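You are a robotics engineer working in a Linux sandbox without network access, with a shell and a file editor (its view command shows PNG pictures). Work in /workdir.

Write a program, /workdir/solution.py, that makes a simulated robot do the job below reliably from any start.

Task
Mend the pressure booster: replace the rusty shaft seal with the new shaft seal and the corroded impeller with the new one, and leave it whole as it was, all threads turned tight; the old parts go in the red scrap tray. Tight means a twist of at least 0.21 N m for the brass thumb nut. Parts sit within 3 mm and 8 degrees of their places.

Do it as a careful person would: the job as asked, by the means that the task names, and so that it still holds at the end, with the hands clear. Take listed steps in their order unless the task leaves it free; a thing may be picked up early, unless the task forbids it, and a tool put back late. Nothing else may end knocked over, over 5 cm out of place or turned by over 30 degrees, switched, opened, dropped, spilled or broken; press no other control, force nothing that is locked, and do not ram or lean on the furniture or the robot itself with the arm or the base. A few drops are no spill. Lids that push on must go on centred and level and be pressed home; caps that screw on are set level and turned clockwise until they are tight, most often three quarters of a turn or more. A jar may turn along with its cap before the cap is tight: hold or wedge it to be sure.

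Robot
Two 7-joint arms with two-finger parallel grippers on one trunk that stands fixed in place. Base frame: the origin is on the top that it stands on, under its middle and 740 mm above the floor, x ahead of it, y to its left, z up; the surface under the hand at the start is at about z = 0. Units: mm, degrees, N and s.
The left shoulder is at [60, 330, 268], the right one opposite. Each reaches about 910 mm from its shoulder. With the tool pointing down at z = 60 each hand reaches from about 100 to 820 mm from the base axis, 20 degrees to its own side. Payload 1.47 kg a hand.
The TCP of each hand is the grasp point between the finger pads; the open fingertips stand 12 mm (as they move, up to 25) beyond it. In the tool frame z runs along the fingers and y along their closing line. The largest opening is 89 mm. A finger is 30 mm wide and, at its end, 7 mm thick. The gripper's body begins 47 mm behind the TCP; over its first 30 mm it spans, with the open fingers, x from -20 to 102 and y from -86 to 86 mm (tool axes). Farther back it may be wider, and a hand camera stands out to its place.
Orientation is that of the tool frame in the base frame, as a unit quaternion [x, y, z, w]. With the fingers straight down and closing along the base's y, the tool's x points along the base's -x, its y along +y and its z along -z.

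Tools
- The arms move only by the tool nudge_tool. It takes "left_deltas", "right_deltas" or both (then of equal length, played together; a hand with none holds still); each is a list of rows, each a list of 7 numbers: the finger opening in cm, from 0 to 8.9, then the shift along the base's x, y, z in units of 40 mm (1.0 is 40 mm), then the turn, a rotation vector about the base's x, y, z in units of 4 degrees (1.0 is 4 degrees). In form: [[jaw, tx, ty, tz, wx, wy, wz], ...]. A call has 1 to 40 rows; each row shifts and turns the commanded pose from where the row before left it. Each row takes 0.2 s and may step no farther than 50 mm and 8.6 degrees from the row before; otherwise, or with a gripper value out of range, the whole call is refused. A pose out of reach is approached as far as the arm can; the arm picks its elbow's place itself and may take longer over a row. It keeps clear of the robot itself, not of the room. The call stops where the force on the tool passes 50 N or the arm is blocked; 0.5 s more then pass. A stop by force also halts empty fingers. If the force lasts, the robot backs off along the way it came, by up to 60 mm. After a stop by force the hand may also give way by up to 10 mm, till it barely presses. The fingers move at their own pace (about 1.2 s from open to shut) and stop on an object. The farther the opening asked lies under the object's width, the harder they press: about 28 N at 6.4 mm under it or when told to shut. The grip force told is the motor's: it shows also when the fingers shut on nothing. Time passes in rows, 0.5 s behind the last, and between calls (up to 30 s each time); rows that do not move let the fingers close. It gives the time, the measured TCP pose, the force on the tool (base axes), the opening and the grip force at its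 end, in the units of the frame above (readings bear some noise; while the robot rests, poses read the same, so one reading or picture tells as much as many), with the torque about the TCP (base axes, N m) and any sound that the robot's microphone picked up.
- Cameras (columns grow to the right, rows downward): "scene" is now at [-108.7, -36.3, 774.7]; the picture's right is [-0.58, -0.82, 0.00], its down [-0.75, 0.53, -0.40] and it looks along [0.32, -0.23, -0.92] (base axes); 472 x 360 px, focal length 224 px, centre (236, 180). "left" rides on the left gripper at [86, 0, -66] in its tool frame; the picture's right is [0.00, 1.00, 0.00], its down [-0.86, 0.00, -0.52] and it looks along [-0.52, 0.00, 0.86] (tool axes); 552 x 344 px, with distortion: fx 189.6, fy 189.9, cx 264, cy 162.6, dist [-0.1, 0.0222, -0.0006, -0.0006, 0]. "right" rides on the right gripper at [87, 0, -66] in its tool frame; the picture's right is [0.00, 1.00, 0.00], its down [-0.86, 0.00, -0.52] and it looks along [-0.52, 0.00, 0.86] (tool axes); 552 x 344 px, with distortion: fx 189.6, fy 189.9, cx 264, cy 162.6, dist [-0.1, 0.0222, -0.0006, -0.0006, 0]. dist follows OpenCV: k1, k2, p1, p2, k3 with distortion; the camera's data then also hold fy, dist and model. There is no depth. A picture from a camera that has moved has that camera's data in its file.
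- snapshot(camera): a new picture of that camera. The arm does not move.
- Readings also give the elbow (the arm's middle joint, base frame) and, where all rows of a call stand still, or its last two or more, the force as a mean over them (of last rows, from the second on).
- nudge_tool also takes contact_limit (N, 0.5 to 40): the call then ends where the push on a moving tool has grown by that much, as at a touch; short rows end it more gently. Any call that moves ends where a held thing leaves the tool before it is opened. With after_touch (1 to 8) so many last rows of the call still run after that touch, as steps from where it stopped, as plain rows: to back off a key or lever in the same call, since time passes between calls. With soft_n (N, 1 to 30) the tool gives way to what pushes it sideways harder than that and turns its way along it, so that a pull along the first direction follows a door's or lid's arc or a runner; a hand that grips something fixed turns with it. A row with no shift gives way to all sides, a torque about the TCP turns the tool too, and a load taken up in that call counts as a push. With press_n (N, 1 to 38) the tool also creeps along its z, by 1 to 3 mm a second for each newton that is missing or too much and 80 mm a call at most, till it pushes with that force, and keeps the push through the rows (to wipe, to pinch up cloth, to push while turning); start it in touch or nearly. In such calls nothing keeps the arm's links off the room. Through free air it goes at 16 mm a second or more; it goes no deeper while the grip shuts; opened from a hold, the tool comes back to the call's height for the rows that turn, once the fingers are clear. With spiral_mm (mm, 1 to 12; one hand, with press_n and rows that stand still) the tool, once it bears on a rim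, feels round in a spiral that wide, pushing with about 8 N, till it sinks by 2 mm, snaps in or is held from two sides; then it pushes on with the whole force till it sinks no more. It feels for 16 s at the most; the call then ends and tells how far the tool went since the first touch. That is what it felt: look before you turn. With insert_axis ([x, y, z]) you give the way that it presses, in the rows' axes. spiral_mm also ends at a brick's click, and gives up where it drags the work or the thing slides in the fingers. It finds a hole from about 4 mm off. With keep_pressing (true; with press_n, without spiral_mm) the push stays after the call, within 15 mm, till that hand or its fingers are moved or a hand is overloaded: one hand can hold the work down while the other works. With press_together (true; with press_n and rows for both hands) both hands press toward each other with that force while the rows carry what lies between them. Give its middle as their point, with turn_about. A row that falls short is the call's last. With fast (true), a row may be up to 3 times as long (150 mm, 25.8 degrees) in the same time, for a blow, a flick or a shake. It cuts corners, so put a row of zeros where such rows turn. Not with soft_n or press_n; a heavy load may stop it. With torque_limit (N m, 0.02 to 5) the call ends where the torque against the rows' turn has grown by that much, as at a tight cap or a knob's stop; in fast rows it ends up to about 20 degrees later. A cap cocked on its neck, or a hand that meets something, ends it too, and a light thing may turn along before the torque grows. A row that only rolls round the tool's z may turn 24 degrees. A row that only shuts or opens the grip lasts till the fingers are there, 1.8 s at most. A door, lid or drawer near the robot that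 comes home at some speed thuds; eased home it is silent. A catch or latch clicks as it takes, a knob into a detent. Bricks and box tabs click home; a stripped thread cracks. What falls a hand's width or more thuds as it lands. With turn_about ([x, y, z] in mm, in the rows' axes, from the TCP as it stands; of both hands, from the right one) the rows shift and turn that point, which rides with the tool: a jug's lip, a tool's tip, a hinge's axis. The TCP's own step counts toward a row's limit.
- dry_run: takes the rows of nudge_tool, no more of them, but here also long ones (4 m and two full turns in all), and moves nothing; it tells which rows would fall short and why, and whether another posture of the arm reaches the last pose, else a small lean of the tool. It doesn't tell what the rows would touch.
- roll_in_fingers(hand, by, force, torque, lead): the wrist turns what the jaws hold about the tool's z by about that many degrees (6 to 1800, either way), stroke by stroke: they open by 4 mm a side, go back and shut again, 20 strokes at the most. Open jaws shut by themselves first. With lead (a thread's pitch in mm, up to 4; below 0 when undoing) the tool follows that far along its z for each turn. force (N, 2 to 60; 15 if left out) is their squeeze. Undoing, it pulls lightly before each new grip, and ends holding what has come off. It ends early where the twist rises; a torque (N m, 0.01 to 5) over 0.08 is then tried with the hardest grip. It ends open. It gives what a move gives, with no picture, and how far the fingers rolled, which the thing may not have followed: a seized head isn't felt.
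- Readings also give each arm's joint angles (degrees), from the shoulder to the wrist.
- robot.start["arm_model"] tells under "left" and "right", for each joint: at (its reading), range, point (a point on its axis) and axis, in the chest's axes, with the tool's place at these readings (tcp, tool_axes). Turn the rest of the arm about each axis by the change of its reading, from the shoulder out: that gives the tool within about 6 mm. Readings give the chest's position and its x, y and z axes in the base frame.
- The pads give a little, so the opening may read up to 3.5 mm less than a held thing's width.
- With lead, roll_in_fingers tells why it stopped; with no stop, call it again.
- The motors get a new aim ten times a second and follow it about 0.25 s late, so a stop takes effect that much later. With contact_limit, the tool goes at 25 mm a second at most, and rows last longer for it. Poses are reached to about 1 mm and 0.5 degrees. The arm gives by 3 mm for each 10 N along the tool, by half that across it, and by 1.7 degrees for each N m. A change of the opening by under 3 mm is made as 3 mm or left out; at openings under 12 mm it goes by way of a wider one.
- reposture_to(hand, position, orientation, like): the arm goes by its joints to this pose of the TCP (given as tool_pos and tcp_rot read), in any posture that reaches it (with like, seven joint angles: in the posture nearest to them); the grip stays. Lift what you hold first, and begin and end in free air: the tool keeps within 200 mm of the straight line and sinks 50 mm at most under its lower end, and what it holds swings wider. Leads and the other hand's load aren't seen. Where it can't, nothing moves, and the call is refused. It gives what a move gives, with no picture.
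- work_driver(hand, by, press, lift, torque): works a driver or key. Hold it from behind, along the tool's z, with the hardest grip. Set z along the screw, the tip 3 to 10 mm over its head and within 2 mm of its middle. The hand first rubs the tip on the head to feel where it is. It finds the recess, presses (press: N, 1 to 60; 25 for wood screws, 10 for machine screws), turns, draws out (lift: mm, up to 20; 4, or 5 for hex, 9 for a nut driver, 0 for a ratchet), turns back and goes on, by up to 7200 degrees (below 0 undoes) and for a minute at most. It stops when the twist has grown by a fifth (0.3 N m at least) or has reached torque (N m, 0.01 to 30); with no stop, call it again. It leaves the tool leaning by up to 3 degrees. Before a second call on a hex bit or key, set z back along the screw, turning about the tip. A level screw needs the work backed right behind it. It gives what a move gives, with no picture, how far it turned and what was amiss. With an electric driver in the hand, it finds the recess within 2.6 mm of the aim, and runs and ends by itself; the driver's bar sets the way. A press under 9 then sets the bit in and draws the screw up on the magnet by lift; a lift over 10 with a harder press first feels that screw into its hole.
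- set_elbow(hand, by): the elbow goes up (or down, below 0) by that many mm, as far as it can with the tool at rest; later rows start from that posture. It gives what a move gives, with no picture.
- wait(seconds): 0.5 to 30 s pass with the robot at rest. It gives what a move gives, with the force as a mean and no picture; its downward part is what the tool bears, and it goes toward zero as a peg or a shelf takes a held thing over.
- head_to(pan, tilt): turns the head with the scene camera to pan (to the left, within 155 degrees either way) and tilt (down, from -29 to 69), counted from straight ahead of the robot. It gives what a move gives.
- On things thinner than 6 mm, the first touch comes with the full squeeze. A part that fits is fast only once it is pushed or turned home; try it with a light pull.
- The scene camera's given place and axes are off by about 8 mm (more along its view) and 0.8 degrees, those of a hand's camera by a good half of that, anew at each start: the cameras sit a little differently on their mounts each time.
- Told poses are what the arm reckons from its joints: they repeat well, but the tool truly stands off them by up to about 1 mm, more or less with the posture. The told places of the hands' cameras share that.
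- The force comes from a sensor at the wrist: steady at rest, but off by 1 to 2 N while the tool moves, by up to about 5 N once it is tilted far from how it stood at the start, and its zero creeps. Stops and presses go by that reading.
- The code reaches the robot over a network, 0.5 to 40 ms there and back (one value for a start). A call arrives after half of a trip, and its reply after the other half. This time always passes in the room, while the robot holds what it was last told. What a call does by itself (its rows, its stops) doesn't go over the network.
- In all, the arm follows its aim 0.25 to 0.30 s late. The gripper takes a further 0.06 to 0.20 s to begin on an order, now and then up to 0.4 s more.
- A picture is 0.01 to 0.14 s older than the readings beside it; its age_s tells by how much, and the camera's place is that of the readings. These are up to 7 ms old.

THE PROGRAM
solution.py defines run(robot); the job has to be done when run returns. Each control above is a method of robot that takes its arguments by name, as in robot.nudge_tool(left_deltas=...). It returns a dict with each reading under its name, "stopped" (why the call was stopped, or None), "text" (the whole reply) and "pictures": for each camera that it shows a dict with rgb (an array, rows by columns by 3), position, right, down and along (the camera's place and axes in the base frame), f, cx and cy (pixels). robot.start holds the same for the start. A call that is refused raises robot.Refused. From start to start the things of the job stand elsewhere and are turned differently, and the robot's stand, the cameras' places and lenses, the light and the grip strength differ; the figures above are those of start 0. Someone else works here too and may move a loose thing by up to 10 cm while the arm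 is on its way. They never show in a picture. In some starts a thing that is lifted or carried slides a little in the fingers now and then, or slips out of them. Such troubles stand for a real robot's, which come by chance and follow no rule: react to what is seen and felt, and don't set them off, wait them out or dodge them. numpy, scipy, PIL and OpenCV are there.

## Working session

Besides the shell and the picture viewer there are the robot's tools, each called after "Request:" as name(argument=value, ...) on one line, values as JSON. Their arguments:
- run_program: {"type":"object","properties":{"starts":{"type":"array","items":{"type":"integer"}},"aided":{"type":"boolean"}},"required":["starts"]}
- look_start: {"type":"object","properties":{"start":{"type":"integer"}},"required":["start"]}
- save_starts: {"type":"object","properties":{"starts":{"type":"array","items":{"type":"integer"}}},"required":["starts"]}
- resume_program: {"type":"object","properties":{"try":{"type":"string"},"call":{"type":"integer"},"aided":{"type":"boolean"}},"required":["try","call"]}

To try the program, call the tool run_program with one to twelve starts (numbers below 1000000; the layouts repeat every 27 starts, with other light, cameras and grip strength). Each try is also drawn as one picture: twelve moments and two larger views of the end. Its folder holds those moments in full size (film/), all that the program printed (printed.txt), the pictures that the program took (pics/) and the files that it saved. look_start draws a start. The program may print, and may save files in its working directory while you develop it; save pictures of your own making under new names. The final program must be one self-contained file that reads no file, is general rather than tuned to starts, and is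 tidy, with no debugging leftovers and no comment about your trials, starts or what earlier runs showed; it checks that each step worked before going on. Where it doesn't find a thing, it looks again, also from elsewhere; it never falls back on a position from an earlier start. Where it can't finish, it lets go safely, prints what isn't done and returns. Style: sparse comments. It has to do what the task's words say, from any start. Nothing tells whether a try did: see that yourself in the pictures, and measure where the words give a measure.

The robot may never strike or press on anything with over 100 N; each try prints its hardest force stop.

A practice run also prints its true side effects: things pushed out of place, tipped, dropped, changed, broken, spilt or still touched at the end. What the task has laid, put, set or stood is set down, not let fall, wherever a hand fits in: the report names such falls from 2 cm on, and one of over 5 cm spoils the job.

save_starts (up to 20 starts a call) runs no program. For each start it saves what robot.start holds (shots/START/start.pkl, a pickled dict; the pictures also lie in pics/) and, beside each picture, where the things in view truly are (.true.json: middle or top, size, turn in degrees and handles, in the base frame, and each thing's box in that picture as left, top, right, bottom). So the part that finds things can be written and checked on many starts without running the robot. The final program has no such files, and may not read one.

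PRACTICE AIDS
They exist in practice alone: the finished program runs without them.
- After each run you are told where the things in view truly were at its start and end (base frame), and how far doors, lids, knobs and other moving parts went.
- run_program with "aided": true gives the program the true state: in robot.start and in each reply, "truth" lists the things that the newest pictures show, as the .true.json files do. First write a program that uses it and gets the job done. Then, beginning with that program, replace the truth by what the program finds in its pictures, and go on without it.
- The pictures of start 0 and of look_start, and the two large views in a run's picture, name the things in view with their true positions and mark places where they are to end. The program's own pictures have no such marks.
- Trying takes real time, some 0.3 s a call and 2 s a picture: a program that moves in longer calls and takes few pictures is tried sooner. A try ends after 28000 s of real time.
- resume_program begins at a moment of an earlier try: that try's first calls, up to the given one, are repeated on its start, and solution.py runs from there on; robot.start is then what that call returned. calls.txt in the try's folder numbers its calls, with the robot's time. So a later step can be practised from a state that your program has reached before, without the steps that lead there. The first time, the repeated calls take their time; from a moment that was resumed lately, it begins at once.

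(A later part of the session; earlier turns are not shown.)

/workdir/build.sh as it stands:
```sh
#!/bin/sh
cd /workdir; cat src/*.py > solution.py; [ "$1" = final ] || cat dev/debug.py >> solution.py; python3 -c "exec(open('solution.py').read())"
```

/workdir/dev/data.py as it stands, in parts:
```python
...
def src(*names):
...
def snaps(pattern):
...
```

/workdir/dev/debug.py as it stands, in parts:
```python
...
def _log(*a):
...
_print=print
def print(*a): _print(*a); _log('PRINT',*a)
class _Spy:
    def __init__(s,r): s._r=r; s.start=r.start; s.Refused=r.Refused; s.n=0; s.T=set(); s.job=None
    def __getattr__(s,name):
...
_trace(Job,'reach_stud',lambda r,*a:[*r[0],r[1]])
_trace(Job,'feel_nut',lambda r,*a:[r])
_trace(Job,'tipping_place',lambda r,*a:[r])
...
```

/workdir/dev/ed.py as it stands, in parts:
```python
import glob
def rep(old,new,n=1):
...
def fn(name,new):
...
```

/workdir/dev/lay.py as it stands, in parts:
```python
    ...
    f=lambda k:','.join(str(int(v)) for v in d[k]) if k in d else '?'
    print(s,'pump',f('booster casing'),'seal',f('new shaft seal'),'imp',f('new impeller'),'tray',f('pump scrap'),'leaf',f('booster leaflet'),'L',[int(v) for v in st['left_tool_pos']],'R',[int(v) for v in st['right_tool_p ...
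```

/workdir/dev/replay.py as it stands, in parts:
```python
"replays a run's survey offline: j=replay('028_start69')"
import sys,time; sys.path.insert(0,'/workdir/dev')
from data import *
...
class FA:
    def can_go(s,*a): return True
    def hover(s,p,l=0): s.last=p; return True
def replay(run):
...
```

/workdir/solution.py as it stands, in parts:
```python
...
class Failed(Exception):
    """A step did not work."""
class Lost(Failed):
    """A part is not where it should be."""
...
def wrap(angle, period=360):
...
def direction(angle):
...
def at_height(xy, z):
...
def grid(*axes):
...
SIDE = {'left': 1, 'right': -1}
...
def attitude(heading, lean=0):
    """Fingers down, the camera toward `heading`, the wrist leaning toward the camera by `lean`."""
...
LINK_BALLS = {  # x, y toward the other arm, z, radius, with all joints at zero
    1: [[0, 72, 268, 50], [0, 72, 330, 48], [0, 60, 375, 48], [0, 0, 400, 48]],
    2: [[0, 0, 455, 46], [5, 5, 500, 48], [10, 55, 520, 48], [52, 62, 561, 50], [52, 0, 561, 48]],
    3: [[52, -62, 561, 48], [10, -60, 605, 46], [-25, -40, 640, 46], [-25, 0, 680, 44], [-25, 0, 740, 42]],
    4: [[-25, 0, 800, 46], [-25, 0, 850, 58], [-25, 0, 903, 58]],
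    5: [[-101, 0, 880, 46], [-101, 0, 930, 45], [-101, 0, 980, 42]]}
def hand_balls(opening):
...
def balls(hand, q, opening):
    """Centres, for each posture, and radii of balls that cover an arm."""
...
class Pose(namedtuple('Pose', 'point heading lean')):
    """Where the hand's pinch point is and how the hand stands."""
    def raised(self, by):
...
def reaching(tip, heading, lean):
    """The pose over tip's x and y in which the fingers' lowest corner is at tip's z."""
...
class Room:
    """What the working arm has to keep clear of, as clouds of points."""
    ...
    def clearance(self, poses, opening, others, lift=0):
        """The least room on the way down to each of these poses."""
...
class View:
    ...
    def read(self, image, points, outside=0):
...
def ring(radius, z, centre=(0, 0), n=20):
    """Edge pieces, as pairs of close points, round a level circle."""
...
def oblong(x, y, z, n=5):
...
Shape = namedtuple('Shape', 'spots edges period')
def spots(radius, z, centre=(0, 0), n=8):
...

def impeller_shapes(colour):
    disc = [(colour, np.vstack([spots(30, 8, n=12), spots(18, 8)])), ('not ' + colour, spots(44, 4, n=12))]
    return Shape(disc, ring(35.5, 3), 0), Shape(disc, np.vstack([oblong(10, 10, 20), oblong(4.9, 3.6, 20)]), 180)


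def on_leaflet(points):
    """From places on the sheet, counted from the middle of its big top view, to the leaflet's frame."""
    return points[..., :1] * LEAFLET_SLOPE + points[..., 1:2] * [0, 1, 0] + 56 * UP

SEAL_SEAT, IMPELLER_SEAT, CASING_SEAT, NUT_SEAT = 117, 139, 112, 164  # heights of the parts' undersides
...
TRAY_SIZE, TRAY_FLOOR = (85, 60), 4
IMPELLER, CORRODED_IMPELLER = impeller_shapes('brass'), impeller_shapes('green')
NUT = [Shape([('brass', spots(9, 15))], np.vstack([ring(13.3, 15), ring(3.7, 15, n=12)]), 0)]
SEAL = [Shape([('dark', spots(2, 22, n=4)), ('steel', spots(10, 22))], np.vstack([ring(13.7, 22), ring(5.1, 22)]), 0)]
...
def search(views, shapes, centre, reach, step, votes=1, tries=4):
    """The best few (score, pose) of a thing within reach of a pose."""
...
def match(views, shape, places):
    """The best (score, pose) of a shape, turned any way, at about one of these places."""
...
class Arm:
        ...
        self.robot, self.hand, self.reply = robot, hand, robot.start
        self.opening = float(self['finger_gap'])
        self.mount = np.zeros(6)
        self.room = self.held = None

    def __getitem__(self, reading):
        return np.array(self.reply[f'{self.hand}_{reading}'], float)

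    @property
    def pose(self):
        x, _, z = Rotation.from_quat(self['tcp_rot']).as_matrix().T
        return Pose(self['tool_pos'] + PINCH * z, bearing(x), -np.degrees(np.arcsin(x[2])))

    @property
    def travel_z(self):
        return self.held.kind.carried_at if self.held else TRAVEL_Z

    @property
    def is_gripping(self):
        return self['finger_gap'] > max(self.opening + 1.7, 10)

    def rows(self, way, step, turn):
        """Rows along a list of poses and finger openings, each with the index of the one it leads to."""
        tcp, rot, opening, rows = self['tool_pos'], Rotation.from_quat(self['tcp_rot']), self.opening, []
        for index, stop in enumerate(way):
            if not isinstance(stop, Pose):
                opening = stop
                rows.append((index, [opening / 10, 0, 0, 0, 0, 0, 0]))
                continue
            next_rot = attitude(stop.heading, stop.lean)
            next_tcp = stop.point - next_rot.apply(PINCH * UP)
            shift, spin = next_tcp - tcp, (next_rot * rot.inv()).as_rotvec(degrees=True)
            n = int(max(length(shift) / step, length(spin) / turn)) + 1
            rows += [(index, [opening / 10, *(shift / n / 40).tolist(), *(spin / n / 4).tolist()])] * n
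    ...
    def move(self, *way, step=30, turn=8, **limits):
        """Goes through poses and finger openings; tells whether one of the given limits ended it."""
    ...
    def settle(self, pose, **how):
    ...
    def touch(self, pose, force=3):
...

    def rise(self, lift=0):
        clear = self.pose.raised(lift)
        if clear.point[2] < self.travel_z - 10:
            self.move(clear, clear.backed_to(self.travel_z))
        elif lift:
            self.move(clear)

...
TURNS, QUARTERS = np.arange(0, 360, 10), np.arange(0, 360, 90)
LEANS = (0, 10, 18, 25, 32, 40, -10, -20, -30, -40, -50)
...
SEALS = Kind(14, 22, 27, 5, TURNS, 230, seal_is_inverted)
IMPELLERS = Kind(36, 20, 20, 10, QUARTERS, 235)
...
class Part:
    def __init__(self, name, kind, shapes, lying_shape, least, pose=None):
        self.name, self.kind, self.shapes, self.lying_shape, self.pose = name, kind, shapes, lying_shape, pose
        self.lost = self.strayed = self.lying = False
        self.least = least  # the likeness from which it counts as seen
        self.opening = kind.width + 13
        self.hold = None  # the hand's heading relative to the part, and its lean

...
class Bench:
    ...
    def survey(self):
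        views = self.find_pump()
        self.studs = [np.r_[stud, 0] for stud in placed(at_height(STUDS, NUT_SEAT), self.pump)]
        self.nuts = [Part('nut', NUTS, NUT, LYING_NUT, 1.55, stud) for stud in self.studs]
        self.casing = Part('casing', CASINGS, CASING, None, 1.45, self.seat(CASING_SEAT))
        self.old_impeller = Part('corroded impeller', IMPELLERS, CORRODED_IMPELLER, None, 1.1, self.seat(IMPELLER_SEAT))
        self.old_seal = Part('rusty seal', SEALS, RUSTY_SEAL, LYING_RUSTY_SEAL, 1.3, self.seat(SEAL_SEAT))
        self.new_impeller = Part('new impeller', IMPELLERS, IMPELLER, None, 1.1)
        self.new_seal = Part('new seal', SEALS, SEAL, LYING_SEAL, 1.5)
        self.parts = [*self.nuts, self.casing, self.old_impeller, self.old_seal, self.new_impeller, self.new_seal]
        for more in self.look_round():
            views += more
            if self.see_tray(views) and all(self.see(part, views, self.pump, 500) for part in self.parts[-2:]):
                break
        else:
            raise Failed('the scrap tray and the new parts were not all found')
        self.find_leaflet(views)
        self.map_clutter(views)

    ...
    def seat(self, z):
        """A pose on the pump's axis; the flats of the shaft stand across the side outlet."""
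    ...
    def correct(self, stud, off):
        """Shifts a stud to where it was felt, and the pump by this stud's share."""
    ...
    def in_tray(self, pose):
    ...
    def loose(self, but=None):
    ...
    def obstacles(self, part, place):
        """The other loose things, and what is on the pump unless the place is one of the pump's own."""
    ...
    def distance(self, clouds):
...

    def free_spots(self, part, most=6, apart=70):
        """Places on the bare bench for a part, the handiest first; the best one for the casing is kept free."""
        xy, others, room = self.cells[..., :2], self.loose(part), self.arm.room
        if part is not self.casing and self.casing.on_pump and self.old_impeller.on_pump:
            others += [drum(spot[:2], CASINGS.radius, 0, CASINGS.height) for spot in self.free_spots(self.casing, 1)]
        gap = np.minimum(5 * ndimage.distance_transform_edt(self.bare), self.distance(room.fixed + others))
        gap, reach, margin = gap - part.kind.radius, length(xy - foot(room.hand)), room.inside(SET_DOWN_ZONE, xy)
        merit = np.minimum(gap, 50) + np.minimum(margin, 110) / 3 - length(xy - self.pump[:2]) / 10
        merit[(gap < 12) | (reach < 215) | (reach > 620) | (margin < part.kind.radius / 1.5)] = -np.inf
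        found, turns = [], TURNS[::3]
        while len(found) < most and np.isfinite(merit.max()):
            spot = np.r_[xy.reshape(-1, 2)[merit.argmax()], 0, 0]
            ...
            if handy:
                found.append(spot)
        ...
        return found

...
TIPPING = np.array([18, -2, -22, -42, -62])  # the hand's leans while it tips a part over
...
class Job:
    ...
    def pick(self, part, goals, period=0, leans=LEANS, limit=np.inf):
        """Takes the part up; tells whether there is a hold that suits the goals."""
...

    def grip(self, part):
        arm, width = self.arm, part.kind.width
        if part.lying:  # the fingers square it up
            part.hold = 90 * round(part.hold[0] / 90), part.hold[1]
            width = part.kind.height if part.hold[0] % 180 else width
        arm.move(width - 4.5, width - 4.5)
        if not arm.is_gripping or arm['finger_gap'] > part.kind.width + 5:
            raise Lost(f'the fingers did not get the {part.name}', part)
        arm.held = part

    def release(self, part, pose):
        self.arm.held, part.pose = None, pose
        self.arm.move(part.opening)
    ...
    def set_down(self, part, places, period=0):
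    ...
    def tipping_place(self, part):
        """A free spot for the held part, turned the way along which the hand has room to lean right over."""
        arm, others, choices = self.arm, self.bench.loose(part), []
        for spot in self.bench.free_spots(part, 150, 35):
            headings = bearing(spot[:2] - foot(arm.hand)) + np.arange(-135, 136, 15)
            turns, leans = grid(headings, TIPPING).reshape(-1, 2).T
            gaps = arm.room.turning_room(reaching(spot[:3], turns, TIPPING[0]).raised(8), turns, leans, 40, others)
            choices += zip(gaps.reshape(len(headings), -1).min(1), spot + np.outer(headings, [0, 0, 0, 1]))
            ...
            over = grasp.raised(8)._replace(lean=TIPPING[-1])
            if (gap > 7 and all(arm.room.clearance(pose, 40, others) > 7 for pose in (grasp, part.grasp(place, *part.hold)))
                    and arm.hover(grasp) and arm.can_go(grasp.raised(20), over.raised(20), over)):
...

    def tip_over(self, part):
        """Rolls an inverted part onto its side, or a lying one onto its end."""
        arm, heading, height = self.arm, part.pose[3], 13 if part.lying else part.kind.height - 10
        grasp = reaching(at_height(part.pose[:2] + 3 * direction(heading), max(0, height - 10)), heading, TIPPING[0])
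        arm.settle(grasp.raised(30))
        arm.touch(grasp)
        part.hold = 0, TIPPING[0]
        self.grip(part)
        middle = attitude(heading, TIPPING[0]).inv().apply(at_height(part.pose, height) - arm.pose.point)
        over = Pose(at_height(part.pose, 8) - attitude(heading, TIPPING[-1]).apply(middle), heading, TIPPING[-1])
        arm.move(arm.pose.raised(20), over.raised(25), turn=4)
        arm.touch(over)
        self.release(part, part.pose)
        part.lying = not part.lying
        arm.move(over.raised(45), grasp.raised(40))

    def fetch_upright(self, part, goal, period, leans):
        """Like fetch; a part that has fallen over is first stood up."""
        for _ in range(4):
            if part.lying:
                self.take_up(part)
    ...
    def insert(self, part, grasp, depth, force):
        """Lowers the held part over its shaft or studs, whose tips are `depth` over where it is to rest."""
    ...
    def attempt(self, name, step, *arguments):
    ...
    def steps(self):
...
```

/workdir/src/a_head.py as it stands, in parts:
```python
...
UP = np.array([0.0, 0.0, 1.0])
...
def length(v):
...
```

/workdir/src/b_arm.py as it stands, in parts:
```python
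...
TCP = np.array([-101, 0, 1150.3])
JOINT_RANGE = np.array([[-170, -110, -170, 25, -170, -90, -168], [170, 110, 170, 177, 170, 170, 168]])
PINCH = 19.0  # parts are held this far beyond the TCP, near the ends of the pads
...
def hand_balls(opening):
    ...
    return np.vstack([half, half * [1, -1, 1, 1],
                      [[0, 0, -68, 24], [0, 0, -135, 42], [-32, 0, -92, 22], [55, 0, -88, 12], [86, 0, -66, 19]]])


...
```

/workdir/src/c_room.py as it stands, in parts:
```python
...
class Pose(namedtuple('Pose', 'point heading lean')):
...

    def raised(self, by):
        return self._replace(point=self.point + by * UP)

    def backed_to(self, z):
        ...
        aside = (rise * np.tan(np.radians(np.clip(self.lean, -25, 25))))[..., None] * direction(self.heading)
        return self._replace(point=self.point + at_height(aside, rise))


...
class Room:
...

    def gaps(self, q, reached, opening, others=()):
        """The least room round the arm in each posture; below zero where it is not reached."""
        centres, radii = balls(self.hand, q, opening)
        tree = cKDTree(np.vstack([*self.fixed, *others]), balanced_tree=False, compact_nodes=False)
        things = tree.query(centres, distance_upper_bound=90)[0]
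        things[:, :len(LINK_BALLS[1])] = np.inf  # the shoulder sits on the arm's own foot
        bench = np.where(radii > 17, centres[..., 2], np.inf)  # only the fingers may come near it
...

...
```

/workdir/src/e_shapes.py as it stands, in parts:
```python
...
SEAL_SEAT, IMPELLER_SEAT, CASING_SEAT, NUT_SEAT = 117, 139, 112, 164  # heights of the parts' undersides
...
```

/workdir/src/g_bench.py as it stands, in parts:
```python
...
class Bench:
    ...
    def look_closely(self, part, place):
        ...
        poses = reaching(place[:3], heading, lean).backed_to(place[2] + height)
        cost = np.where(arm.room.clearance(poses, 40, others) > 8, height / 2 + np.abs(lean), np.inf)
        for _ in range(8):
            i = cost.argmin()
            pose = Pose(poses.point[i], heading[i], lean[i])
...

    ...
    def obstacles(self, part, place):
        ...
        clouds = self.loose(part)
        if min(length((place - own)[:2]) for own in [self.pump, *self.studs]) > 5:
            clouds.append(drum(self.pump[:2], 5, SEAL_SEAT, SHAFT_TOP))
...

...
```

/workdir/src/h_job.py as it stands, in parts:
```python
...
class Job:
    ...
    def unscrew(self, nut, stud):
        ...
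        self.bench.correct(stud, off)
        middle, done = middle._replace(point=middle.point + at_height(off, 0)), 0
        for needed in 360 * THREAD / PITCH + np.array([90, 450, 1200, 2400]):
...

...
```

View /workdir/v/a.png

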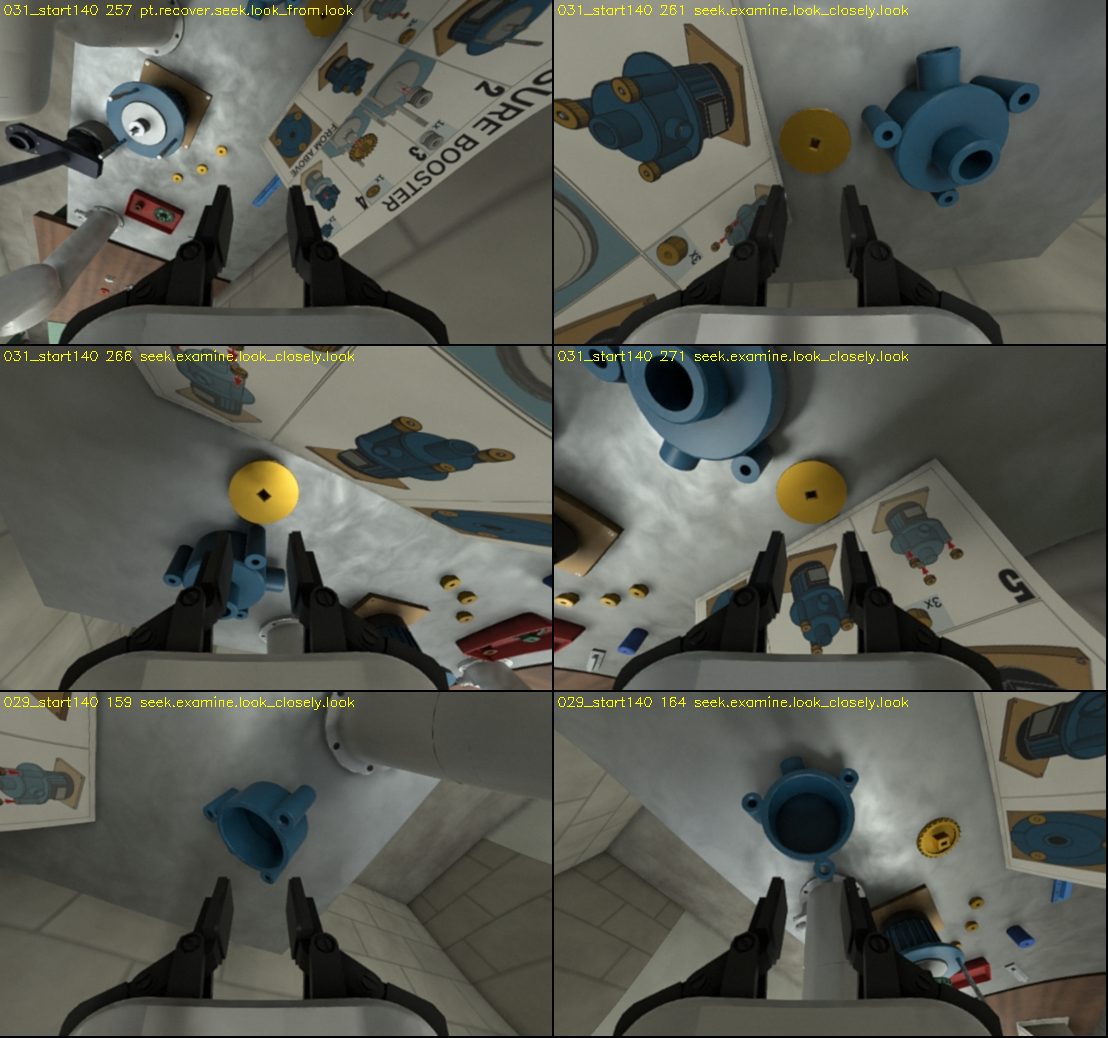

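```bash
cd /workdir; cat build.sh; cat dev/data.py | head -40; cat > dev/resume.py <<'E'
"resume.py RUN call 'code' : solution.py that goes on from that call; code sets things up (j,b), may call go(step index)"
import sys,re,pickle,base64,zlib,json; sys.path.insert(0,'/workdir/dev')
from replay import *
run,call,code=sys.argv[1],int(sys.argv[2]),sys.argv[3]
j=replay(run); b=j.bench; L=open(f'/workdir/runs/{run}/log.txt').read().split('\n')
mount=[s for s in snaps(run) if s['mount']][-1]['mount']
n0=len(Room(b.arm.hand,b.pump,(np.zeros((1,len(hand_balls(9))+sum(map(len,LINK_BALLS.values())),3)),np.ones(99)*9)).fixed)
names={'new impeller':b.new_impeller,'new shaft seal':b.new_seal,'rusty shaft seal':b.old_seal,'corroded impeller':b.old_impeller,'casing':b.casing}
k=0; state=None
for l in L:
    m=re.match(r'(\d+) ',l)
    if m and int(m[1])>call: break
    if '> feel_nut' in l and k<3: b.correct(b.studs[k],np.array(eval(l.split('feel_nut')[1]))); k+=1
    if m and 'unscrew.set_down.release' in l: b.nuts[k-1].pose=np.r_[eval(re.search(r'\[.*?\]',l)[0])[:2],0,0]
    m=re.match(r'\s+# (.*?) (\[.*?\]) (\S+)',l)
    if m:
        for n,p in names.items():
            if m[1].endswith(n):
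                c=np.array(eval(m[2]),float); z=c[2]-p.kind.height/2
                if z<50: p.pose=np.r_[c[:2],4*b.in_tray(c),float(m[3])]
                elif p in (b.new_seal,b.new_impeller): p.pose=b.seat(SEAL_SEAT if p is b.new_seal else IMPELLER_SEAT)
    if l.startswith('STATE'): state=json.loads(l[6:])
poses=state or [p.pose.tolist() for p in b.parts]; print(np.array(poses))
S=dict(hand=b.arm.hand,pump=b.pump.tolist(),mount=mount,tray=b.tray.tolist(),bare=b.bare.tolist(),studs=np.array(b.studs).tolist(),extra=[c.round().astype(int).tolist() for c in b.arm.room.fixed[n0:]],poses=poses,cell=b.cells[0,0].tolist())
blob=base64.b64encode(zlib.compress(json.dumps(S).encode())).decode()
open('/workdir/solution.py','w').write(src()+open('/workdir/dev/debug.py').read()+f'''
import base64,zlib
def run(robot):
    S=_json.loads(zlib.decompress(base64.b64decode("{blob}")))
    spy=_Spy(robot); j=spy.job=Job(spy); b=j.bench; A=np.array
    b.arm,b.idle=(Arm(spy,h) for h in sorted(SIDE,key=lambda h:h!=S['hand'])); arm=b.arm
    b.pump,arm.mount,b.tray,b.bare=A(S['pump']),A(S['mount']),A(S['tray']),A(S['bare'])
    arm.room=Room(arm.hand,b.pump,balls(b.idle.hand,b.idle['joint angles'][None],89))
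    arm.room.fixed+=[A(c,float).reshape(-1,3) for c in S['extra']]; arm.room.tall+=[A(c,float) for c in S['extra'][:-2]]
    b.cells=A(S['cell'])+grid(np.arange(0,1000,5),np.arange(0,1300,5),[0])[:,:,0]
    P=dict(find_pump=list,look_round=lambda:[[]],see_tray=lambda *a:1,see=lambda *a:1,find_leaflet=len,map_clutter=len)
    b.__dict__.update(P); b.survey()
    for k in P: del b.__dict__[k]
    b.studs=list(A(S['studs']))
    for p,q in zip(b.parts,S['poses']): p.pose=A(q)
    def go(first,last=99):
        for name,*step in list(j.steps())[first:last]:
            if not j.attempt(name,*step): return print('Not done',name)
        print('done')
    try: exec({code!r},{{**globals(),**locals()}})
    except Exception: _log(_tb.format_exc()); raise
''')
E
python3 - <<'E'
import sys; sys.path.insert(0,'dev')
from ed import *
s=open('dev/debug.py').read()
s=s.replace("def print(*a): _print(*a); _log('PRINT',*a)","""def print(*a):
    _print(*a); _log('PRINT',*a); j=_sys._getframe(1).f_locals.get('self')
    if isinstance(j,Job): _log('STATE',_json.dumps([p.pose is not None and p.pose.round(1).tolist() for p in j.bench.parts]))""")
open('dev/debug.py','w').write(s)
s=open('lg').read().replace("| sed -E 's/; the","| grep -v ^STATE | grep -vE '> search [0-9]+ 3( |$)' | sed -E 's/^([0-9]+) [a-z_.]*\\.([a-z_]+\\.[a-z_]+\\.[a-z_]+) /\\1 \\2 /; s/; the"); open('lg','w').write(s)
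rep("""        self.opening = kind.width + 13
""","")
rep("""    @property
    def grips(self):
        return TURNS[np.abs(wrap(TURNS, 90)) < 25] if self.lying else self.kind.grips
""","""    @property
    def on_side(self):
        return self.lying and self.kind is not IMPELLERS  # a fallen impeller lies on its hub

    @property
    def width(self):
        return 2 * self.kind.radius - 1 if self.lying else self.kind.width

    @property
    def opening(self):
        return self.width + 13

    @property
    def grips(self):
        if self.on_side:
            return TURNS[np.abs(wrap(TURNS, 90)) < 25]
        return TURNS if self.lying else self.kind.grips
""")
fn('grip','''
    def grip(self, part):
        arm, width = self.arm, part.width
        if part.lying:  # the fingers square it up
            part.hold = 90 * round(part.hold[0] / 90) * part.on_side, part.hold[1]
            width = part.kind.height if part.hold[0] % 180 else width
        squeeze = 8 if part.kind is SEALS and part.on_pump else 4.5  # a seal sits tight on its shaft
        arm.move(width - squeeze, width - squeeze)
        if not arm.is_gripping or arm['finger_gap'] > part.width + 5:
            raise Lost(f'the fingers did not get the {part.name}', part)
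        arm.held = part
''')
fn('impeller_shapes','''
def impeller_shapes(colour):
    """Its rough and fine shapes, and its shape upside down."""
    disc = [(colour, np.vstack([spots(30, 8, n=12), spots(18, 8)])), ('not ' + colour, spots(44, 4, n=12))]
    back, bore = [(tint, at_height(points, 20)) for tint, points in disc], oblong(4.9, 3.6, 20)
    upright = Shape(disc, ring(35.5, 3), 0), Shape(disc, np.vstack([oblong(10, 10, 20), bore]), 180)
    return upright, Shape(back, np.vstack([ring(35.5, 20), bore]), 180)
''')
rep("IMPELLER, CORRODED_IMPELLER = impeller_shapes('brass'), impeller_shapes('green')\n","")
rep("IMPELLERS, CORRODED_IMPELLER, None,","IMPELLERS, *impeller_shapes('green'),")
rep("IMPELLERS, IMPELLER, None,","IMPELLERS, *impeller_shapes('brass'),")
fn('take_up','''
    def draw_out(self, part):
        """Drags a part out of a tight place under the shut fingertips; tells whether they got at it."""
        arm, others, way = self.arm, self.bench.obstacles(part, part.pose), self.bench.way_out(part)
        heading, lean = grid(TURNS, LEANS).reshape(-1, 2).T
        corner = np.sign(lean) * (direction(np.abs(lean)) @ [15, -5.5])
        top = part.pose[:3] + at_height(-corner[:, None] * direction(heading), part.top)
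        room = np.min([arm.room.clearance(reaching(tip, heading, lean), 0, others) for tip in (top, top + way)], 0)
        arm.move(0)
        for i in np.argsort(np.abs(lean) / 10 - np.minimum(room, 15))[:8]:
            start, end = (reaching(tip, heading[i], lean[i]) for tip in (top[i], top[i] + way))
            if room[i] > 3 and arm.hover(start) and arm.can_go(start, end):
                arm.move(start.raised(8))
                if arm.touch(start.raised(-8)):
                    arm.move(arm.pose._replace(point=arm.pose.point + way), step=3, press_n=4, insert_axis=[0, 0, -1])
                part.pose = part.pose + [*way, 0]
                arm.rise(8)
                return True
        return False

    def take_up(self, part):
        """Takes the part in a hold that suits the free spots, and gives these."""
        places = self.bench.free_spots(part)
        if self.pick(part, places):
            return places
        if not part.on_pump and self.draw_out(part):
            raise Lost(f'the {part.name} had to be drawn out of a tight place', part)
        raise Failed(f'there is no room for the hand at the {part.name}')
''')
rep("""    def free_spots(self""","""    def way_out(self, part):
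        \"\"\"The short shift along which a part gets farthest from all that stands round it.\"\"\"
        gap, ways = self.distance(self.arm.room.fixed + self.loose(part)), at_height(45 * direction(TURNS), 0)
        cells = (part.pose[:3] + np.multiply.outer([0.2, 0.5, 1], ways) - self.cells[0, 0]) / 5
        return ways[ndimage.map_coordinates(gap, cells.T[:2], order=1).prod(1).argmax()]

    def free_spots(self""")
rep("""        arm, others, choices = self.arm, self.bench.loose(part), []
""","""        arm, others, choices = self.arm, self.bench.loose(part), []
""")
rep("turns, leans, 40, others)","turns, leans, part.opening, others)")
rep("clearance(pose, 40, others) > 7 for","clearance(pose, part.opening, others) > 7 for")
fn('tip_over','''
    def tip_over(self, part):
        """Rolls an inverted nut or seal onto its side, or a lying part onto its end."""
        arm, heading, radius = self.arm, part.pose[3], part.kind.radius
        height = 13 if part.on_side else part.top - (3 if part.lying else 10)
        grasp = reaching(at_height(part.pose[:2] + 3 * direction(heading), max(0, height - 10)), heading, TIPPING[0])
        arm.settle(grasp.raised(30))
        arm.touch(grasp)
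        part.hold = 0, TIPPING[0]
        self.grip(part)
        middle = attitude(heading, TIPPING[0]).inv().apply(at_height(part.pose, height) - arm.pose.point)
        over = Pose(at_height(part.pose, radius - 6) - attitude(heading, TIPPING[-1]).apply(middle), heading, TIPPING[-1])
        arm.move(arm.pose.raised(radius + 6), over.raised(25), turn=4)
        arm.touch(over)
        if part.kind is IMPELLERS:  # its rim stays on the bench, so it swings on between the fingers
            arm.drag(at_height(-32 * direction(heading), 0), 10)
        self.release(part, part.pose)
        part.lying = not part.lying
        arm.move(over.raised(45), grasp.raised(radius + 26))
''')
rep("arm.move(arm.pose._replace(point=arm.pose.point + way), step=3, press_n=4, insert_axis=[0, 0, -1])","arm.drag(way, 4)")
rep("""    def rise(self""","""    def drag(self, shift, force):
        self.move(self.pose._replace(point=self.pose.point + shift), step=1.5, press_n=force, insert_axis=[0, 0, -1])

    def rise(self""")
rep("""    @property
    def opening(self):""","""    @property
    def top(self):
        return self.width if self.on_side else self.kind.height

    @property
    def opening(self):""")
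E
./at 031_start155 2 4 4 150; python3 dev/resume.py 031_start155 330 'pass'
```

```text
#!/bin/sh
cd /workdir; cat src/*.py > solution.py; [ "$1" = final ] || cat dev/debug.py >> solution.py; python3 -c "exec(open('solution.py').read())"
import json,glob,cv2,numpy as np,os
LAY={int(k):v for k,v in json.load(open('/workdir/dev/layouts.json')).items()}
def pic(f):
    d=json.load(open(f[:-4]+'.json'))
    for k in ('position','right','down','along','dist'):
        if k in d: d[k]=np.array(d[k],float)
    d['rgb']=cv2.imread(f)[...,::-1].copy(); d['file']=f
    return d
def files(d,kind='hand',start=False):
    fs=sorted(glob.glob('/workdir/'+d+'/pics/*.png'),key=lambda f:int(os.path.basename(f).split('_')[0]))
    return [f for f in fs if (start or '/000_' not in f) and (('scene' in f)==(kind=='scene'))]
def src(*names):
    return ''.join(open(f).read() for f in sorted(glob.glob('/workdir/src/*.py')) if not names or os.path.basename(f)[0] in names)
def tile(ims,cols,out):
    H=max(i.shape[0] for i in ims);W=max(i.shape[1] for i in ims)
    ims=[cv2.copyMakeBorder(i if i.ndim==3 else np.dstack([i]*3),0,H-i.shape[0]+2,0,W-i.shape[1]+2,0) for i in ims]
    while len(ims)%cols: ims.append(ims[0]*0)
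    cv2.imwrite(out,np.vstack([np.hstack(ims[i:i+cols]) for i in range(0,len(ims),cols)]))
def label(im,t):
    im=np.ascontiguousarray(im); cv2.putText(im,str(t),(3,14),0,0.45,(0,255,255),1); return im
def snaps(pattern):
    out=[]
    for d in sorted(glob.glob('/workdir/runs/'+pattern)):
        if not os.path.exists(d+'/snaps.jsonl'): continue
        S=[json.loads(l) for l in open(d+'/snaps.jsonl')]
        fs=[f for f in sorted(glob.glob(d+'/pics/*.png'),key=lambda f:int(os.path.basename(f).split('_')[0])) if '/000_' not in f]
        if len(fs)!=len(S): print('count differs',d,len(fs),len(S))
        for s,f in zip(S,fs): s['file']=f; s['run']=os.path.basename(d); out.append(s)
    return out
315 fetch.pick 641.4 [122.4 89.3 26.1] F [1.3 0.0 0.5] Tz 0.00 gap 38.8 N0
316 pick.grip 643.5 [122.3 89.4 26.2] F [1.1 -0.1 0.3] Tz -0.01 gap 26.9 N16
317 fetch.pick 644.6 [121.9 89.4 34.1] F [1.3 -0.5 -0.5] Tz -0.02 gap 26.9 N16
 # nut [121 90 15] -173 1
318 pick.rise 647.0 [121.3 89.0 259.1] F [1.7 0.1 -0.1] Tz 0.00 gap 26.9 N16
 # nut [121 89 240] -173 0
319 hover.travel.swing_to 648.3 [196.2 -33.8 273.7] F [2.7 0.0 1.0] Tz -0.02 gap 20.4 N0 heard: thud stopped (right hand): the held thing left the too
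 # nut [94 -27 8] -61 180
PRINT While screwing the nuts on: the nut slipped out of the fingers.
320 recover.let_go 649.5 [193.8 -31.2 272.9] F [1.5 -0.2 0.2] Tz -0.01 gap 36.4 N0
321 let_go.rise 651.8 [192.7 -33.1 368.0] F [1.3 0.0 0.1] Tz -0.01 gap 36.4 N0
322 look_from.travel.swing_to 655.0 [184.8 -17.0 368.9] F [1.3 0.1 0.4] Tz -0.01 gap 36.4 N0
323 seek.look_from.look SNAP
[[ 122.   89.    0.    0.]
 [ 303. -281.    0.    0.]
 [ 177.  145.    0.    0.]
 [ 347. -145.    0. -110.]
 [ 220. -507.    4.  130.]
 [ 144. -476.    4.  133.]
 [ 148. -120.  139.   90.]
 [ 148. -120.  117.    0.]]
```

```bash
cd /workdir; sed -i "s/elif p in (b.new_seal,b.new_impeller): p.pose=b.seat(SEAL_SEAT if p is b.new_seal else IMPELLER_SEAT)/else: p.pose=b.seat(SEAL_SEAT if p.kind is SEALS else IMPELLER_SEAT if p.kind is IMPELLERS else CASING_SEAT)/" dev/resume.py; python3 dev/resume.py 031_start155 321 'n=b.nuts[0]; n.pose=A([193.,-33,0,0]); n.lost=True; j.recover(); go(10,11)' >/dev/null
```

```text
(no output)
```

Request:
resume_program(try="031_start155", call=321, aided=true)

```text
start 155: the program crashed; ended at 774 s after 77 calls; force stops 0; side effects: pump casing is still touched; picture: runs/032_start155/film.png
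truly, at the start (base frame, mm): new shaft seal middle [44.0, 198.0, 11.0], turned 150.0 degrees; new impeller middle [226.0, 49.0, 10.0], turned -32.0 degrees; booster casing middle [147.0, -120.0, 152.0], turned -90.0 degrees; brass thumb nut middle [210.0, -120.0, 172.0], turned -90.0 degrees; brass thumb nut middle [120.0, -65.0, 172.0], turned -90.0 degrees; brass thumb nut middle [120.0, -175.0, 172.0], turned -90.0 degrees; pump scrap top [187.0, -495.0, 4.0], turned -108.0 degrees; blue float middle [378.0, -340.0, 21.0], turned -79.0 degrees; booster leaflet middle [445.0, 170.0, 133.0], turned -97.0 degrees; red scrap tray middle [187.0, -495.0, 14.0], turned -108.0 degrees
truly, at the end (base frame, mm): new impeller middle [148.0, -120.0, 149.0], turned -90.0 degrees; booster casing middle [147.0, -121.0, 152.0], turned -90.0 degrees; brass thumb nut middle [94.0, -27.0, 8.0], turned -61.0 degrees; brass thumb nut middle [303.0, -281.0, 8.0], turned 120.0 degrees; brass thumb nut middle [177.0, 145.0, 8.0], turned -168.0 degrees; rusty shaft seal middle [144.0, -476.0, 15.0], turned 133.0 degrees; corroded impeller middle [220.0, -507.0, 14.0], turned 130.0 degrees; pump scrap top [187.0, -495.0, 4.0], turned -108.0 degrees; blue float middle [378.0, -340.0, 21.0], turned -79.0 degrees; blue nozzle strip middle [478.0, -200.0, 8.0], turned -92.0 degrees; booster leaflet middle [445.0, 170.0, 133.0], turned -97.0 degrees; red scrap tray middle [187.0, -495.0, 14.0], turned -108.0 degrees
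Traceback (most recent call last):
  File "solution.py", line 1488, in run
    try: exec('n=b.nuts[0]; n.pose=A([193.,-33,0,0]); n.lost=True; j.recover(); go(10,11)',{**globals(),**locals()})
         ~~~~^^^^^^^^^^^^^^^^^^^^^^^^^^^^^^^^^^^^^^^^^^^^^^^^^^^^^^^^^^^^^^^^^^^^^^^^^^^^^^^^^^^^^^^^^^^^^^^^^^^^^^^
  File "<string>", line 1, in <module>
  File "solution.py", line 1354, in recover
    self.bench.seek(part)
    ~~~~~~~~~~~~~~~^^^^^^
  File "solution.py", line 1447, in _g
    r=f(*a,**k); _log('    >',name,*show(r,*a)); return r
  File "solution.py", line 956, in seek
    raise Failed(f'the {part.name} was not found')
<run_path>.Failed: the nut was not found
```

```bash
cd /workdir; ./lg 032_start155 0 80 130 | grep -v SNAP | awk 'NR<32 || /match|touch|leant|STOP/'| head -50; ./lg 032_start155 74 80 200;  ./lg 031_start155 322 345 130 | grep ">"
```

```text
1 recover.let_go 652.6 [192.9 -33.0 368.1] F [1.3 0.1 0.0] Tz -0.01 gap 36.4 N0
 # booster casing [147 -121 152] -90 0
 # booster leaflet [445 170 133] -97 0
 # nut [177 145 8] -168 0
 # nut [303 -281 8] 120 0
 # nut [94 -27 8] -61 180
 # new impeller [148 -120 149] -90 0
 # new shaft seal [148 -120 128] -158 0
2 look_from.travel.swing_to 655.8 [181.0 -16.7 369.1] F [1.3 0.0 0.4] Tz -0.01 gap 36.4 N0
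4 look_from.travel.swing_to 658.2 [175.3 -41.7 368.8] F [1.4 0.1 0.2] Tz -0.01 gap 36.4 N0
 # corroded impeller [220 -507 14] 130 0
 # rusty shaft seal [144 -476 15] 133 0
6 look_from.travel.swing_to 660.7 [198.4 -52.1 368.7] F [1.1 -0.1 0.3] Tz -0.01 gap 36.4 N0
8 look_from.travel.swing_to 663.2 [213.5 -31.0 368.6] F [1.4 0.0 0.3] Tz -0.01 gap 36.4 N0
 > search 4 600 1.84 [176.5 142.9 0.0 -1.0] 1.84 [94.0 -28.9 0.0 -1.0]
 > search 4 72
 > search 4 52
10 hover.travel.swing_to 667.6 [232.7 62.6 367.2] F [1.3 0.1 0.3] Tz -0.05 gap 36.4 N0
12 examine.look_closely 670.0 [137.5 -0.1 124.3] F [1.4 -0.3 0.2] Tz -0.08 gap 36.4 N0
 # blue float [378 -340 21] -79 0
 # blue nozzle strip [478 -200 8] -92 0
14 hover.rise 672.6 [233.0 62.7 367.8] F [1.0 -0.1 0.2] Tz -0.05 gap 36.4 N0
15 hover.travel.swing_to 675.3 [93.5 -29.3 368.6] F [1.5 -0.1 0.2] Tz -0.02 gap 36.4 N0
17 examine.look_closely 677.3 [94.9 -27.6 187.1] F [1.5 -0.1 0.4] Tz -0.01 gap 36.4 N0
19 hover.rise 679.6 [93.9 -28.2 370.0] F [1.6 0.4 0.7] Tz -0.01 gap 36.4 N0
20 hover.travel.swing_to 684.2 [94.2 -28.7 368.5] F [1.4 -0.2 0.1] Tz -0.02 gap 36.4 N0
22 examine.look_closely 686.2 [93.8 -28.7 187.4] F [1.5 -0.1 0.4] Tz -0.02 gap 36.4 N0
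 > match 3 0 0.88 [95.5 -26.9 0.0 0.0]
 > match 3 360 0.76 [102.0 -20.9 0.0 28.0]
24 look_from.rise 688.6 [93.9 -29.1 368.5] F [1.4 0.0 0.3] Tz -0.01 gap 36.4 N0
25 look_from.travel.swing_to 690.6 [170.5 130.7 369.0] F [1.4 -0.2 0.3] Tz -0.02 gap 36.4 N0
 > match 3 0 0.88 [186.8 -183.4 10.0 -6.0]
 > match 3 360 1.09 [188.3 -191.4 10.0 270.0]
 > match 3 0 0.62 [227.7 -138.3 10.0 0.0]
 > match 3 360 0.55 [212.7 -105.8 10.0 236.0]
74 hover.travel.swing_to 772.0 [210.6 -121.0 368.1] F [1.2 0.0 0.4] Tz -0.01 gap 36.4 N0
76 examine.look_closely 774.0 [209.9 -120.8 188.5] F [1.1 -1.2 4.7] Tz 0.02 gap 36.4 N1
77 examine.look_closely.look SNAP
 > match 3 0 0.62 [227.7 -138.3 10.0 0.0]
 > match 3 360 0.55 [212.7 -105.8 10.0 236.0]
Traceback (most recent call last):
 File "solution.py" line 1488 in run
 try: exec('n=b.nuts[0]; n.pose=A([193.,-33,0,0]); n.lost=True; j.recover(); go(10,11)',{**globals(),**locals()})
 ~~~~^^^^^^^^^^^^^^^^^^^^^^^^^^^^^^^^^^^^^^^^^^^^^^^^^^^^^^^^^^^^^^^^^^^^^^^^^^^^^^^^^^^^^^^^^^^^^^^^^^^^^^^
 File "<string>" line 1 in <module>
 File "solution.py" line 1354 in recover
 self.bench.seek(part)
 ~~~~~~~~~~~~~~~^^^^^^
 File "solution.py" line 1447 in _g
 r=f(*a,**k); _log('    >',name,*show(r,*a)); return r
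 File "solution.py" line 956 in seek
 raise Failed(f'the {part.name} was not found')
<run_path>.Failed: the nut was not found

 > search 4 600 1.84 [175.9 142.9 0.0 1.0] 1.83 [94.0 -29.0 0.0 0.0]
 > search 4 72
 > search 4 52
 > match 3 0 1.73 [94.5 -28.0 0.0 -6.0]
 > match 3 360 1.20 [94.0 -27.5 0.0 214.0]
 > seek nut [94.5 -28.0 0.0 -6.0] False
 > approach nut False (80 0)
 > free_spots nut [307.3 -120.7] [302.3 -190.7] [122.3 89.3] [367.3 -160.7] [362.3 -230.7] [292.3 -370.7]
```

```bash
cd /workdir; python3 - <<'E'
import sys; sys.path.insert(0,'dev')
from ed import *
rep("if min(length((place - own)[:2]) for own in [self.pump, *self.studs]) > 5:","if place[2] < CASING_SEAT or min(length((place - own)[:2]) for own in [self.pump, *self.studs]) > 5:")
rep("""    def gaps(self, q""","""    def nearest(self, points, others):
        tree = cKDTree(np.vstack([*self.fixed, *others]), balanced_tree=False, compact_nodes=False)
        return tree.query(points, distance_upper_bound=90)[0]

    def hides(self, point, poses, others):
        \"\"\"Whether something stands between a point and the hand's camera in each pose.\"\"\"
        eyes = poses.point + attitude(poses.heading, poses.lean).apply(CAMERA - PINCH * UP)
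        return self.nearest(np.linspace(point, eyes, 40)[3:], others).min(0) < 9

    def gaps(self, q""")
rep("""        tree = cKDTree(np.vstack([*self.fixed, *others]), balanced_tree=False, compact_nodes=False)
        things = tree.query(centres, distance_upper_bound=90)[0]
""","""        things = self.nearest(centres, others)
""")
rep("[86, 0, -66, 19]","[*CAMERA, 19]")
rep("JOINT_RANGE = np","CAMERA = np.array([86, 0, -66])\nJOINT_RANGE = np")
rep("""height / 2 + np.abs(lean), np.inf)
""","""height / 2 + np.abs(lean), np.inf)
        cost += 300 * arm.room.hides(place[:3] + part.kind.height * UP, poses, others)
""")
E
python3 dev/resume.py 031_start155 321 'n=b.nuts[0]; n.pose=A([193.,-33,0,0]); n.lost=True; j.recover(); go(10,11)' >/dev/null
```

```text
(no output)
```

Request:
resume_program(try="031_start155", call=321, aided=true)

```text
start 155: the program ran to its end; ended at 719 s after 39 calls; force stops 0; side effects: none; picture: runs/033_start155/film.png
truly, at the start (base frame, mm): new shaft seal middle [44.0, 198.0, 11.0], turned 150.0 degrees; new impeller middle [226.0, 49.0, 10.0], turned -32.0 degrees; booster casing middle [147.0, -120.0, 152.0], turned -90.0 degrees; brass thumb nut middle [210.0, -120.0, 172.0], turned -90.0 degrees; brass thumb nut middle [120.0, -65.0, 172.0], turned -90.0 degrees; brass thumb nut middle [120.0, -175.0, 172.0], turned -90.0 degrees; pump scrap top [187.0, -495.0, 4.0], turned -108.0 degrees; blue float middle [378.0, -340.0, 21.0], turned -79.0 degrees; booster leaflet middle [445.0, 170.0, 133.0], turned -97.0 degrees; red scrap tray middle [187.0, -495.0, 14.0], turned -108.0 degrees
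truly, at the end (base frame, mm): booster casing middle [147.0, -121.0, 152.0], turned -90.0 degrees; brass thumb nut middle [94.0, -27.0, 8.0], turned -61.0 degrees; brass thumb nut middle [303.0, -281.0, 8.0], turned 120.0 degrees; brass thumb nut middle [177.0, 145.0, 8.0], turned -168.0 degrees; booster leaflet middle [445.0, 170.0, 133.0], turned -97.0 degrees
While screwing the nuts on: there is no room for the hand at the nut.
While screwing the nuts on: there is no room for the hand at the nut.
While screwing the nuts on: there is no room for the hand at the nut.
While screwing the nuts on: there is no room for the hand at the nut.
Not done screwing the nuts on
```

```bash
cd /workdir; ./lg 033_start155 0 200 170 | grep -E "match|draw_out|drag|PRINT|# nut|DRY|seek nut" | head -50
```

```text
 # nut [177 145 8] -168 0
 # nut [303 -281 8] 120 0
 # nut [94 -27 8] -61 180
 > match 3 0 1.84 [93.1 -27.9 0.0 6.0]
 > match 3 360 1.27 [94.6 -27.9 0.0 216.0]
 > seek nut [93.1 -27.9 0.0 6.0] False
27 take_up.draw_out 697.3 [50.9 16.8 368.1] F [1.5 -0.1 0.3] Tz -0.05 gap 0.0 N21
PRINT While screwing the nuts on: there is no room for the hand at the nut.
31 take_up.draw_out 704.7 [50.9 16.8 368.0] F [1.2 -0.1 0.2] Tz -0.04 gap 0.0 N23
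PRINT While screwing the nuts on: there is no room for the hand at the nut.
35 take_up.draw_out 712.0 [50.9 16.8 367.8] F [1.5 -0.3 0.1] Tz -0.04 gap 0.0 N22
PRINT While screwing the nuts on: there is no room for the hand at the nut.
39 take_up.draw_out 719.4 [51.2 17.0 368.8] F [1.6 -0.2 0.2] Tz -0.04 gap 0.0 N22
PRINT While screwing the nuts on: there is no room for the hand at the nut.
PRINT Not done screwing the nuts on
```

```bash
cd /workdir; python3 - <<'E'
import sys; sys.path.insert(0,'dev')
from ed import *
fn('way_out','''
    def ways_out(self, part):
        """The short shifts along which a part gets farthest from all that stands round it, the best first."""
        points, ways = np.vstack(self.arm.room.fixed + self.loose(part)), at_height(45 * direction(TURNS[::2]), 0)
        gaps = cKDTree(points[points[:, 2] < 60]).query(part.pose[:3] + np.multiply.outer([0.2, 0.5, 1], ways))[0]
        return ways[np.argsort(-gaps.prod(0))[:8]]
''')
fn('draw_out','''
    def draw_out(self, part):
        """Drags a part out of a tight place under the shut fingertips; tells whether they got at it."""
        arm, others, ways = self.arm, self.bench.obstacles(part, part.pose), self.bench.ways_out(part)
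        heading, lean = grid(TURNS, LEANS).reshape(-1, 2).T
        corner = np.sign(lean) * (direction(np.abs(lean)) @ [15, -5.5])
        tips = part.pose[:3] + at_height(-corner[:, None] * direction(heading), part.top)
        room = arm.room.clearance(reaching(tips, heading, lean), 0, others)
        i, j = grid(np.argsort(-room)[:30], range(len(ways))).reshape(-1, 2).astype(int).T
        room = np.minimum(room[i], arm.room.clearance(reaching(tips[i] + ways[j], heading[i], lean[i]), 0, others))
        arm.move(0)
        for k in np.argsort(np.abs(lean[i]) / 10 + j - 2 * np.minimum(room, 15))[:8]:
            start = reaching(tips[i[k]], heading[i[k]], lean[i[k]])
            if room[k] > 3 and arm.hover(start) and arm.can_go(start, start.shifted(ways[j[k]])):
                arm.move(start.raised(8))
                if arm.touch(start.raised(-8)):
                    arm.drag(ways[j[k]], 4)
                arm.rise(8)
                return True
        return False
''')
rep("""    def raised(self, by):
        return self._replace(point=self.point + by * UP)
""","""    def shifted(self, by):
        return self._replace(point=self.point + by)

    def raised(self, by):
        return self.shifted(by * UP)
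""")
rep("self._replace(point=self.point + at_height(aside, rise))","self.shifted(at_height(aside, rise))")
rep("self.pose._replace(point=self.pose.point + shift)","self.pose.shifted(shift)")
rep("middle._replace(point=middle.point + at_height(off, 0))","middle.shifted(at_height(off, 0))")
E
cat > dev/draw_test.py <<'E'
import sys; sys.path.insert(0,'/workdir/dev')
from replay import *
FA.move=FA.touch=FA.rise=lambda *a:True
FA.drag=lambda s,w,f:print(' drag',s.last,w)
for run,x,y in [('031_start155',93,-28),('031_start142',94,-74),('031_start155',125,-273)]:
    j=replay(run); n=j.bench.nuts[0]; n.pose=np.array([x,y,0,0.]); t=time.time(); print(run,j.bench.ways_out(n)[:,:2].ravel(),j.draw_out(n),time.time()-t)
E
python3 dev/draw_test.py
```

```text
 drag Pose(point=array([ 88., -31.,  30.]), heading=np.float64(210.0), lean=np.float64(-50.0)) [42. 15.  0.]
031_start155 [  8.  44.  23.  39.  -8.  44.  34.  29. -22.  39.  42.  15. -34.  29.  45.   0.] True 0.604295015335083
 drag Pose(point=array([ 89., -77.,  30.]), heading=np.float64(210.0), lean=np.float64(-50.0)) [34. 29.  0.]
031_start142 [-22.  39. -34.  29.  34.  29.  42.  15. -42.  15.  23.  39.  -8.  44.  45.   0.] True 0.6046569347381592
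 drag Pose(point=array([ 118., -270.,   29.]), heading=np.float64(340.0), lean=np.float64(40.0)) [42. 15.  0.]
031_start155 [ 42.  15.  45.   0.  34.  29.  23.  39.  42. -15.   8.  44.  -8.  44.  34. -29.] True 0.5714342594146729
```

```bash
cd /workdir; python3 dev/resume.py 031_start155 321 'n=b.nuts[0]; n.pose=A([193.,-33,0,0]); n.lost=True; j.recover(); go(10,11)' >/dev/null
```

```text
(no output)
```

Request:
resume_program(try="031_start155", call=321, aided=true)

```text
start 155: the program ran to its end; ended at 797 s after 91 calls; force stops 11, the hardest at 84 N; side effects: none; picture: runs/034_start155/film.png
truly, at the start (base frame, mm): new shaft seal middle [44.0, 198.0, 11.0], turned 150.0 degrees; new impeller middle [226.0, 49.0, 10.0], turned -32.0 degrees; booster casing middle [147.0, -120.0, 152.0], turned -90.0 degrees; brass thumb nut middle [210.0, -120.0, 172.0], turned -90.0 degrees; brass thumb nut middle [120.0, -65.0, 172.0], turned -90.0 degrees; brass thumb nut middle [120.0, -175.0, 172.0], turned -90.0 degrees; pump scrap top [187.0, -495.0, 4.0], turned -108.0 degrees; blue float middle [378.0, -340.0, 21.0], turned -79.0 degrees; booster leaflet middle [445.0, 170.0, 133.0], turned -97.0 degrees; red scrap tray middle [187.0, -495.0, 14.0], turned -108.0 degrees
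truly, at the end (base frame, mm): booster casing middle [147.0, -121.0, 152.0], turned -90.0 degrees; brass thumb nut middle [95.0, -27.0, 8.0], turned -61.0 degrees; brass thumb nut middle [303.0, -281.0, 8.0], turned 120.0 degrees; brass thumb nut middle [177.0, 145.0, 8.0], turned -168.0 degrees; booster leaflet middle [445.0, 170.0, 133.0], turned -97.0 degrees; blue float middle [378.0, -340.0, 21.0], turned -79.0 degrees; blue nozzle strip middle [478.0, -200.0, 8.0], turned -92.0 degrees
While screwing the nuts on: the nut had to be drawn out of a tight place.
While screwing the nuts on: the arm stopped in row 12 (right hand): the force on the tool passed its limit at 61 N (the readings are from after the stop); the commanded pose is now the measured one.
While screwing the nuts on: the arm stopped in row 3 (right hand): the force on the tool passed its limit at 62 N (the readings are from after the stop); the commanded pose is now the measured one.
While screwing the nuts on: the arm stopped in row 3 (right hand): the force on the tool passed its limit at 75 N (the readings are from after the stop); the commanded pose is now the measured one.
While screwing the nuts on: the arm stopped in row 3 (right hand): the force on the tool passed its limit at 59 N (the readings are from after the stop); the commanded pose is now the measured one.
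While screwing the nuts on: the arm stopped in row 3 (right hand): the force on the tool passed its limit at 62 N (the readings are from after the stop); the commanded pose is now the measured one.
While screwing the nuts on: the arm stopped in row 3 (right hand): the force on the tool passed its limit at 63 N (the readings are from after the stop); the commanded pose is now the measured one.
While screwing the nuts on: the arm stopped in row 3 (right hand): the force on the tool passed its limit at 80 N (the readings are from after the stop); the commanded pose is now the measured one.
While screwing the nuts on: the arm stopped in row 3 (right hand): the force on the tool passed its limit at 58 N (the readings are from after the stop); the commanded pose is now the measured one.
While screwing the nuts on: the arm stopped in row 3 (right hand): the force on the tool passed its limit at 66 N (the readings are from after the stop); the commanded pose is now the measured one.
While screwing the nuts on: the arm stopped in row 3 (right hand): the force on the tool passed its limit at 84 N (the readings are from after the stop); the commanded pose is now the measured one.
While screwing the nuts on: the arm stopped in row 3 (right hand): the force on the tool passed its limit at 60 N (the readings are from after the stop); the commanded pose is now the measured one.
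Not done screwing the nuts on
```

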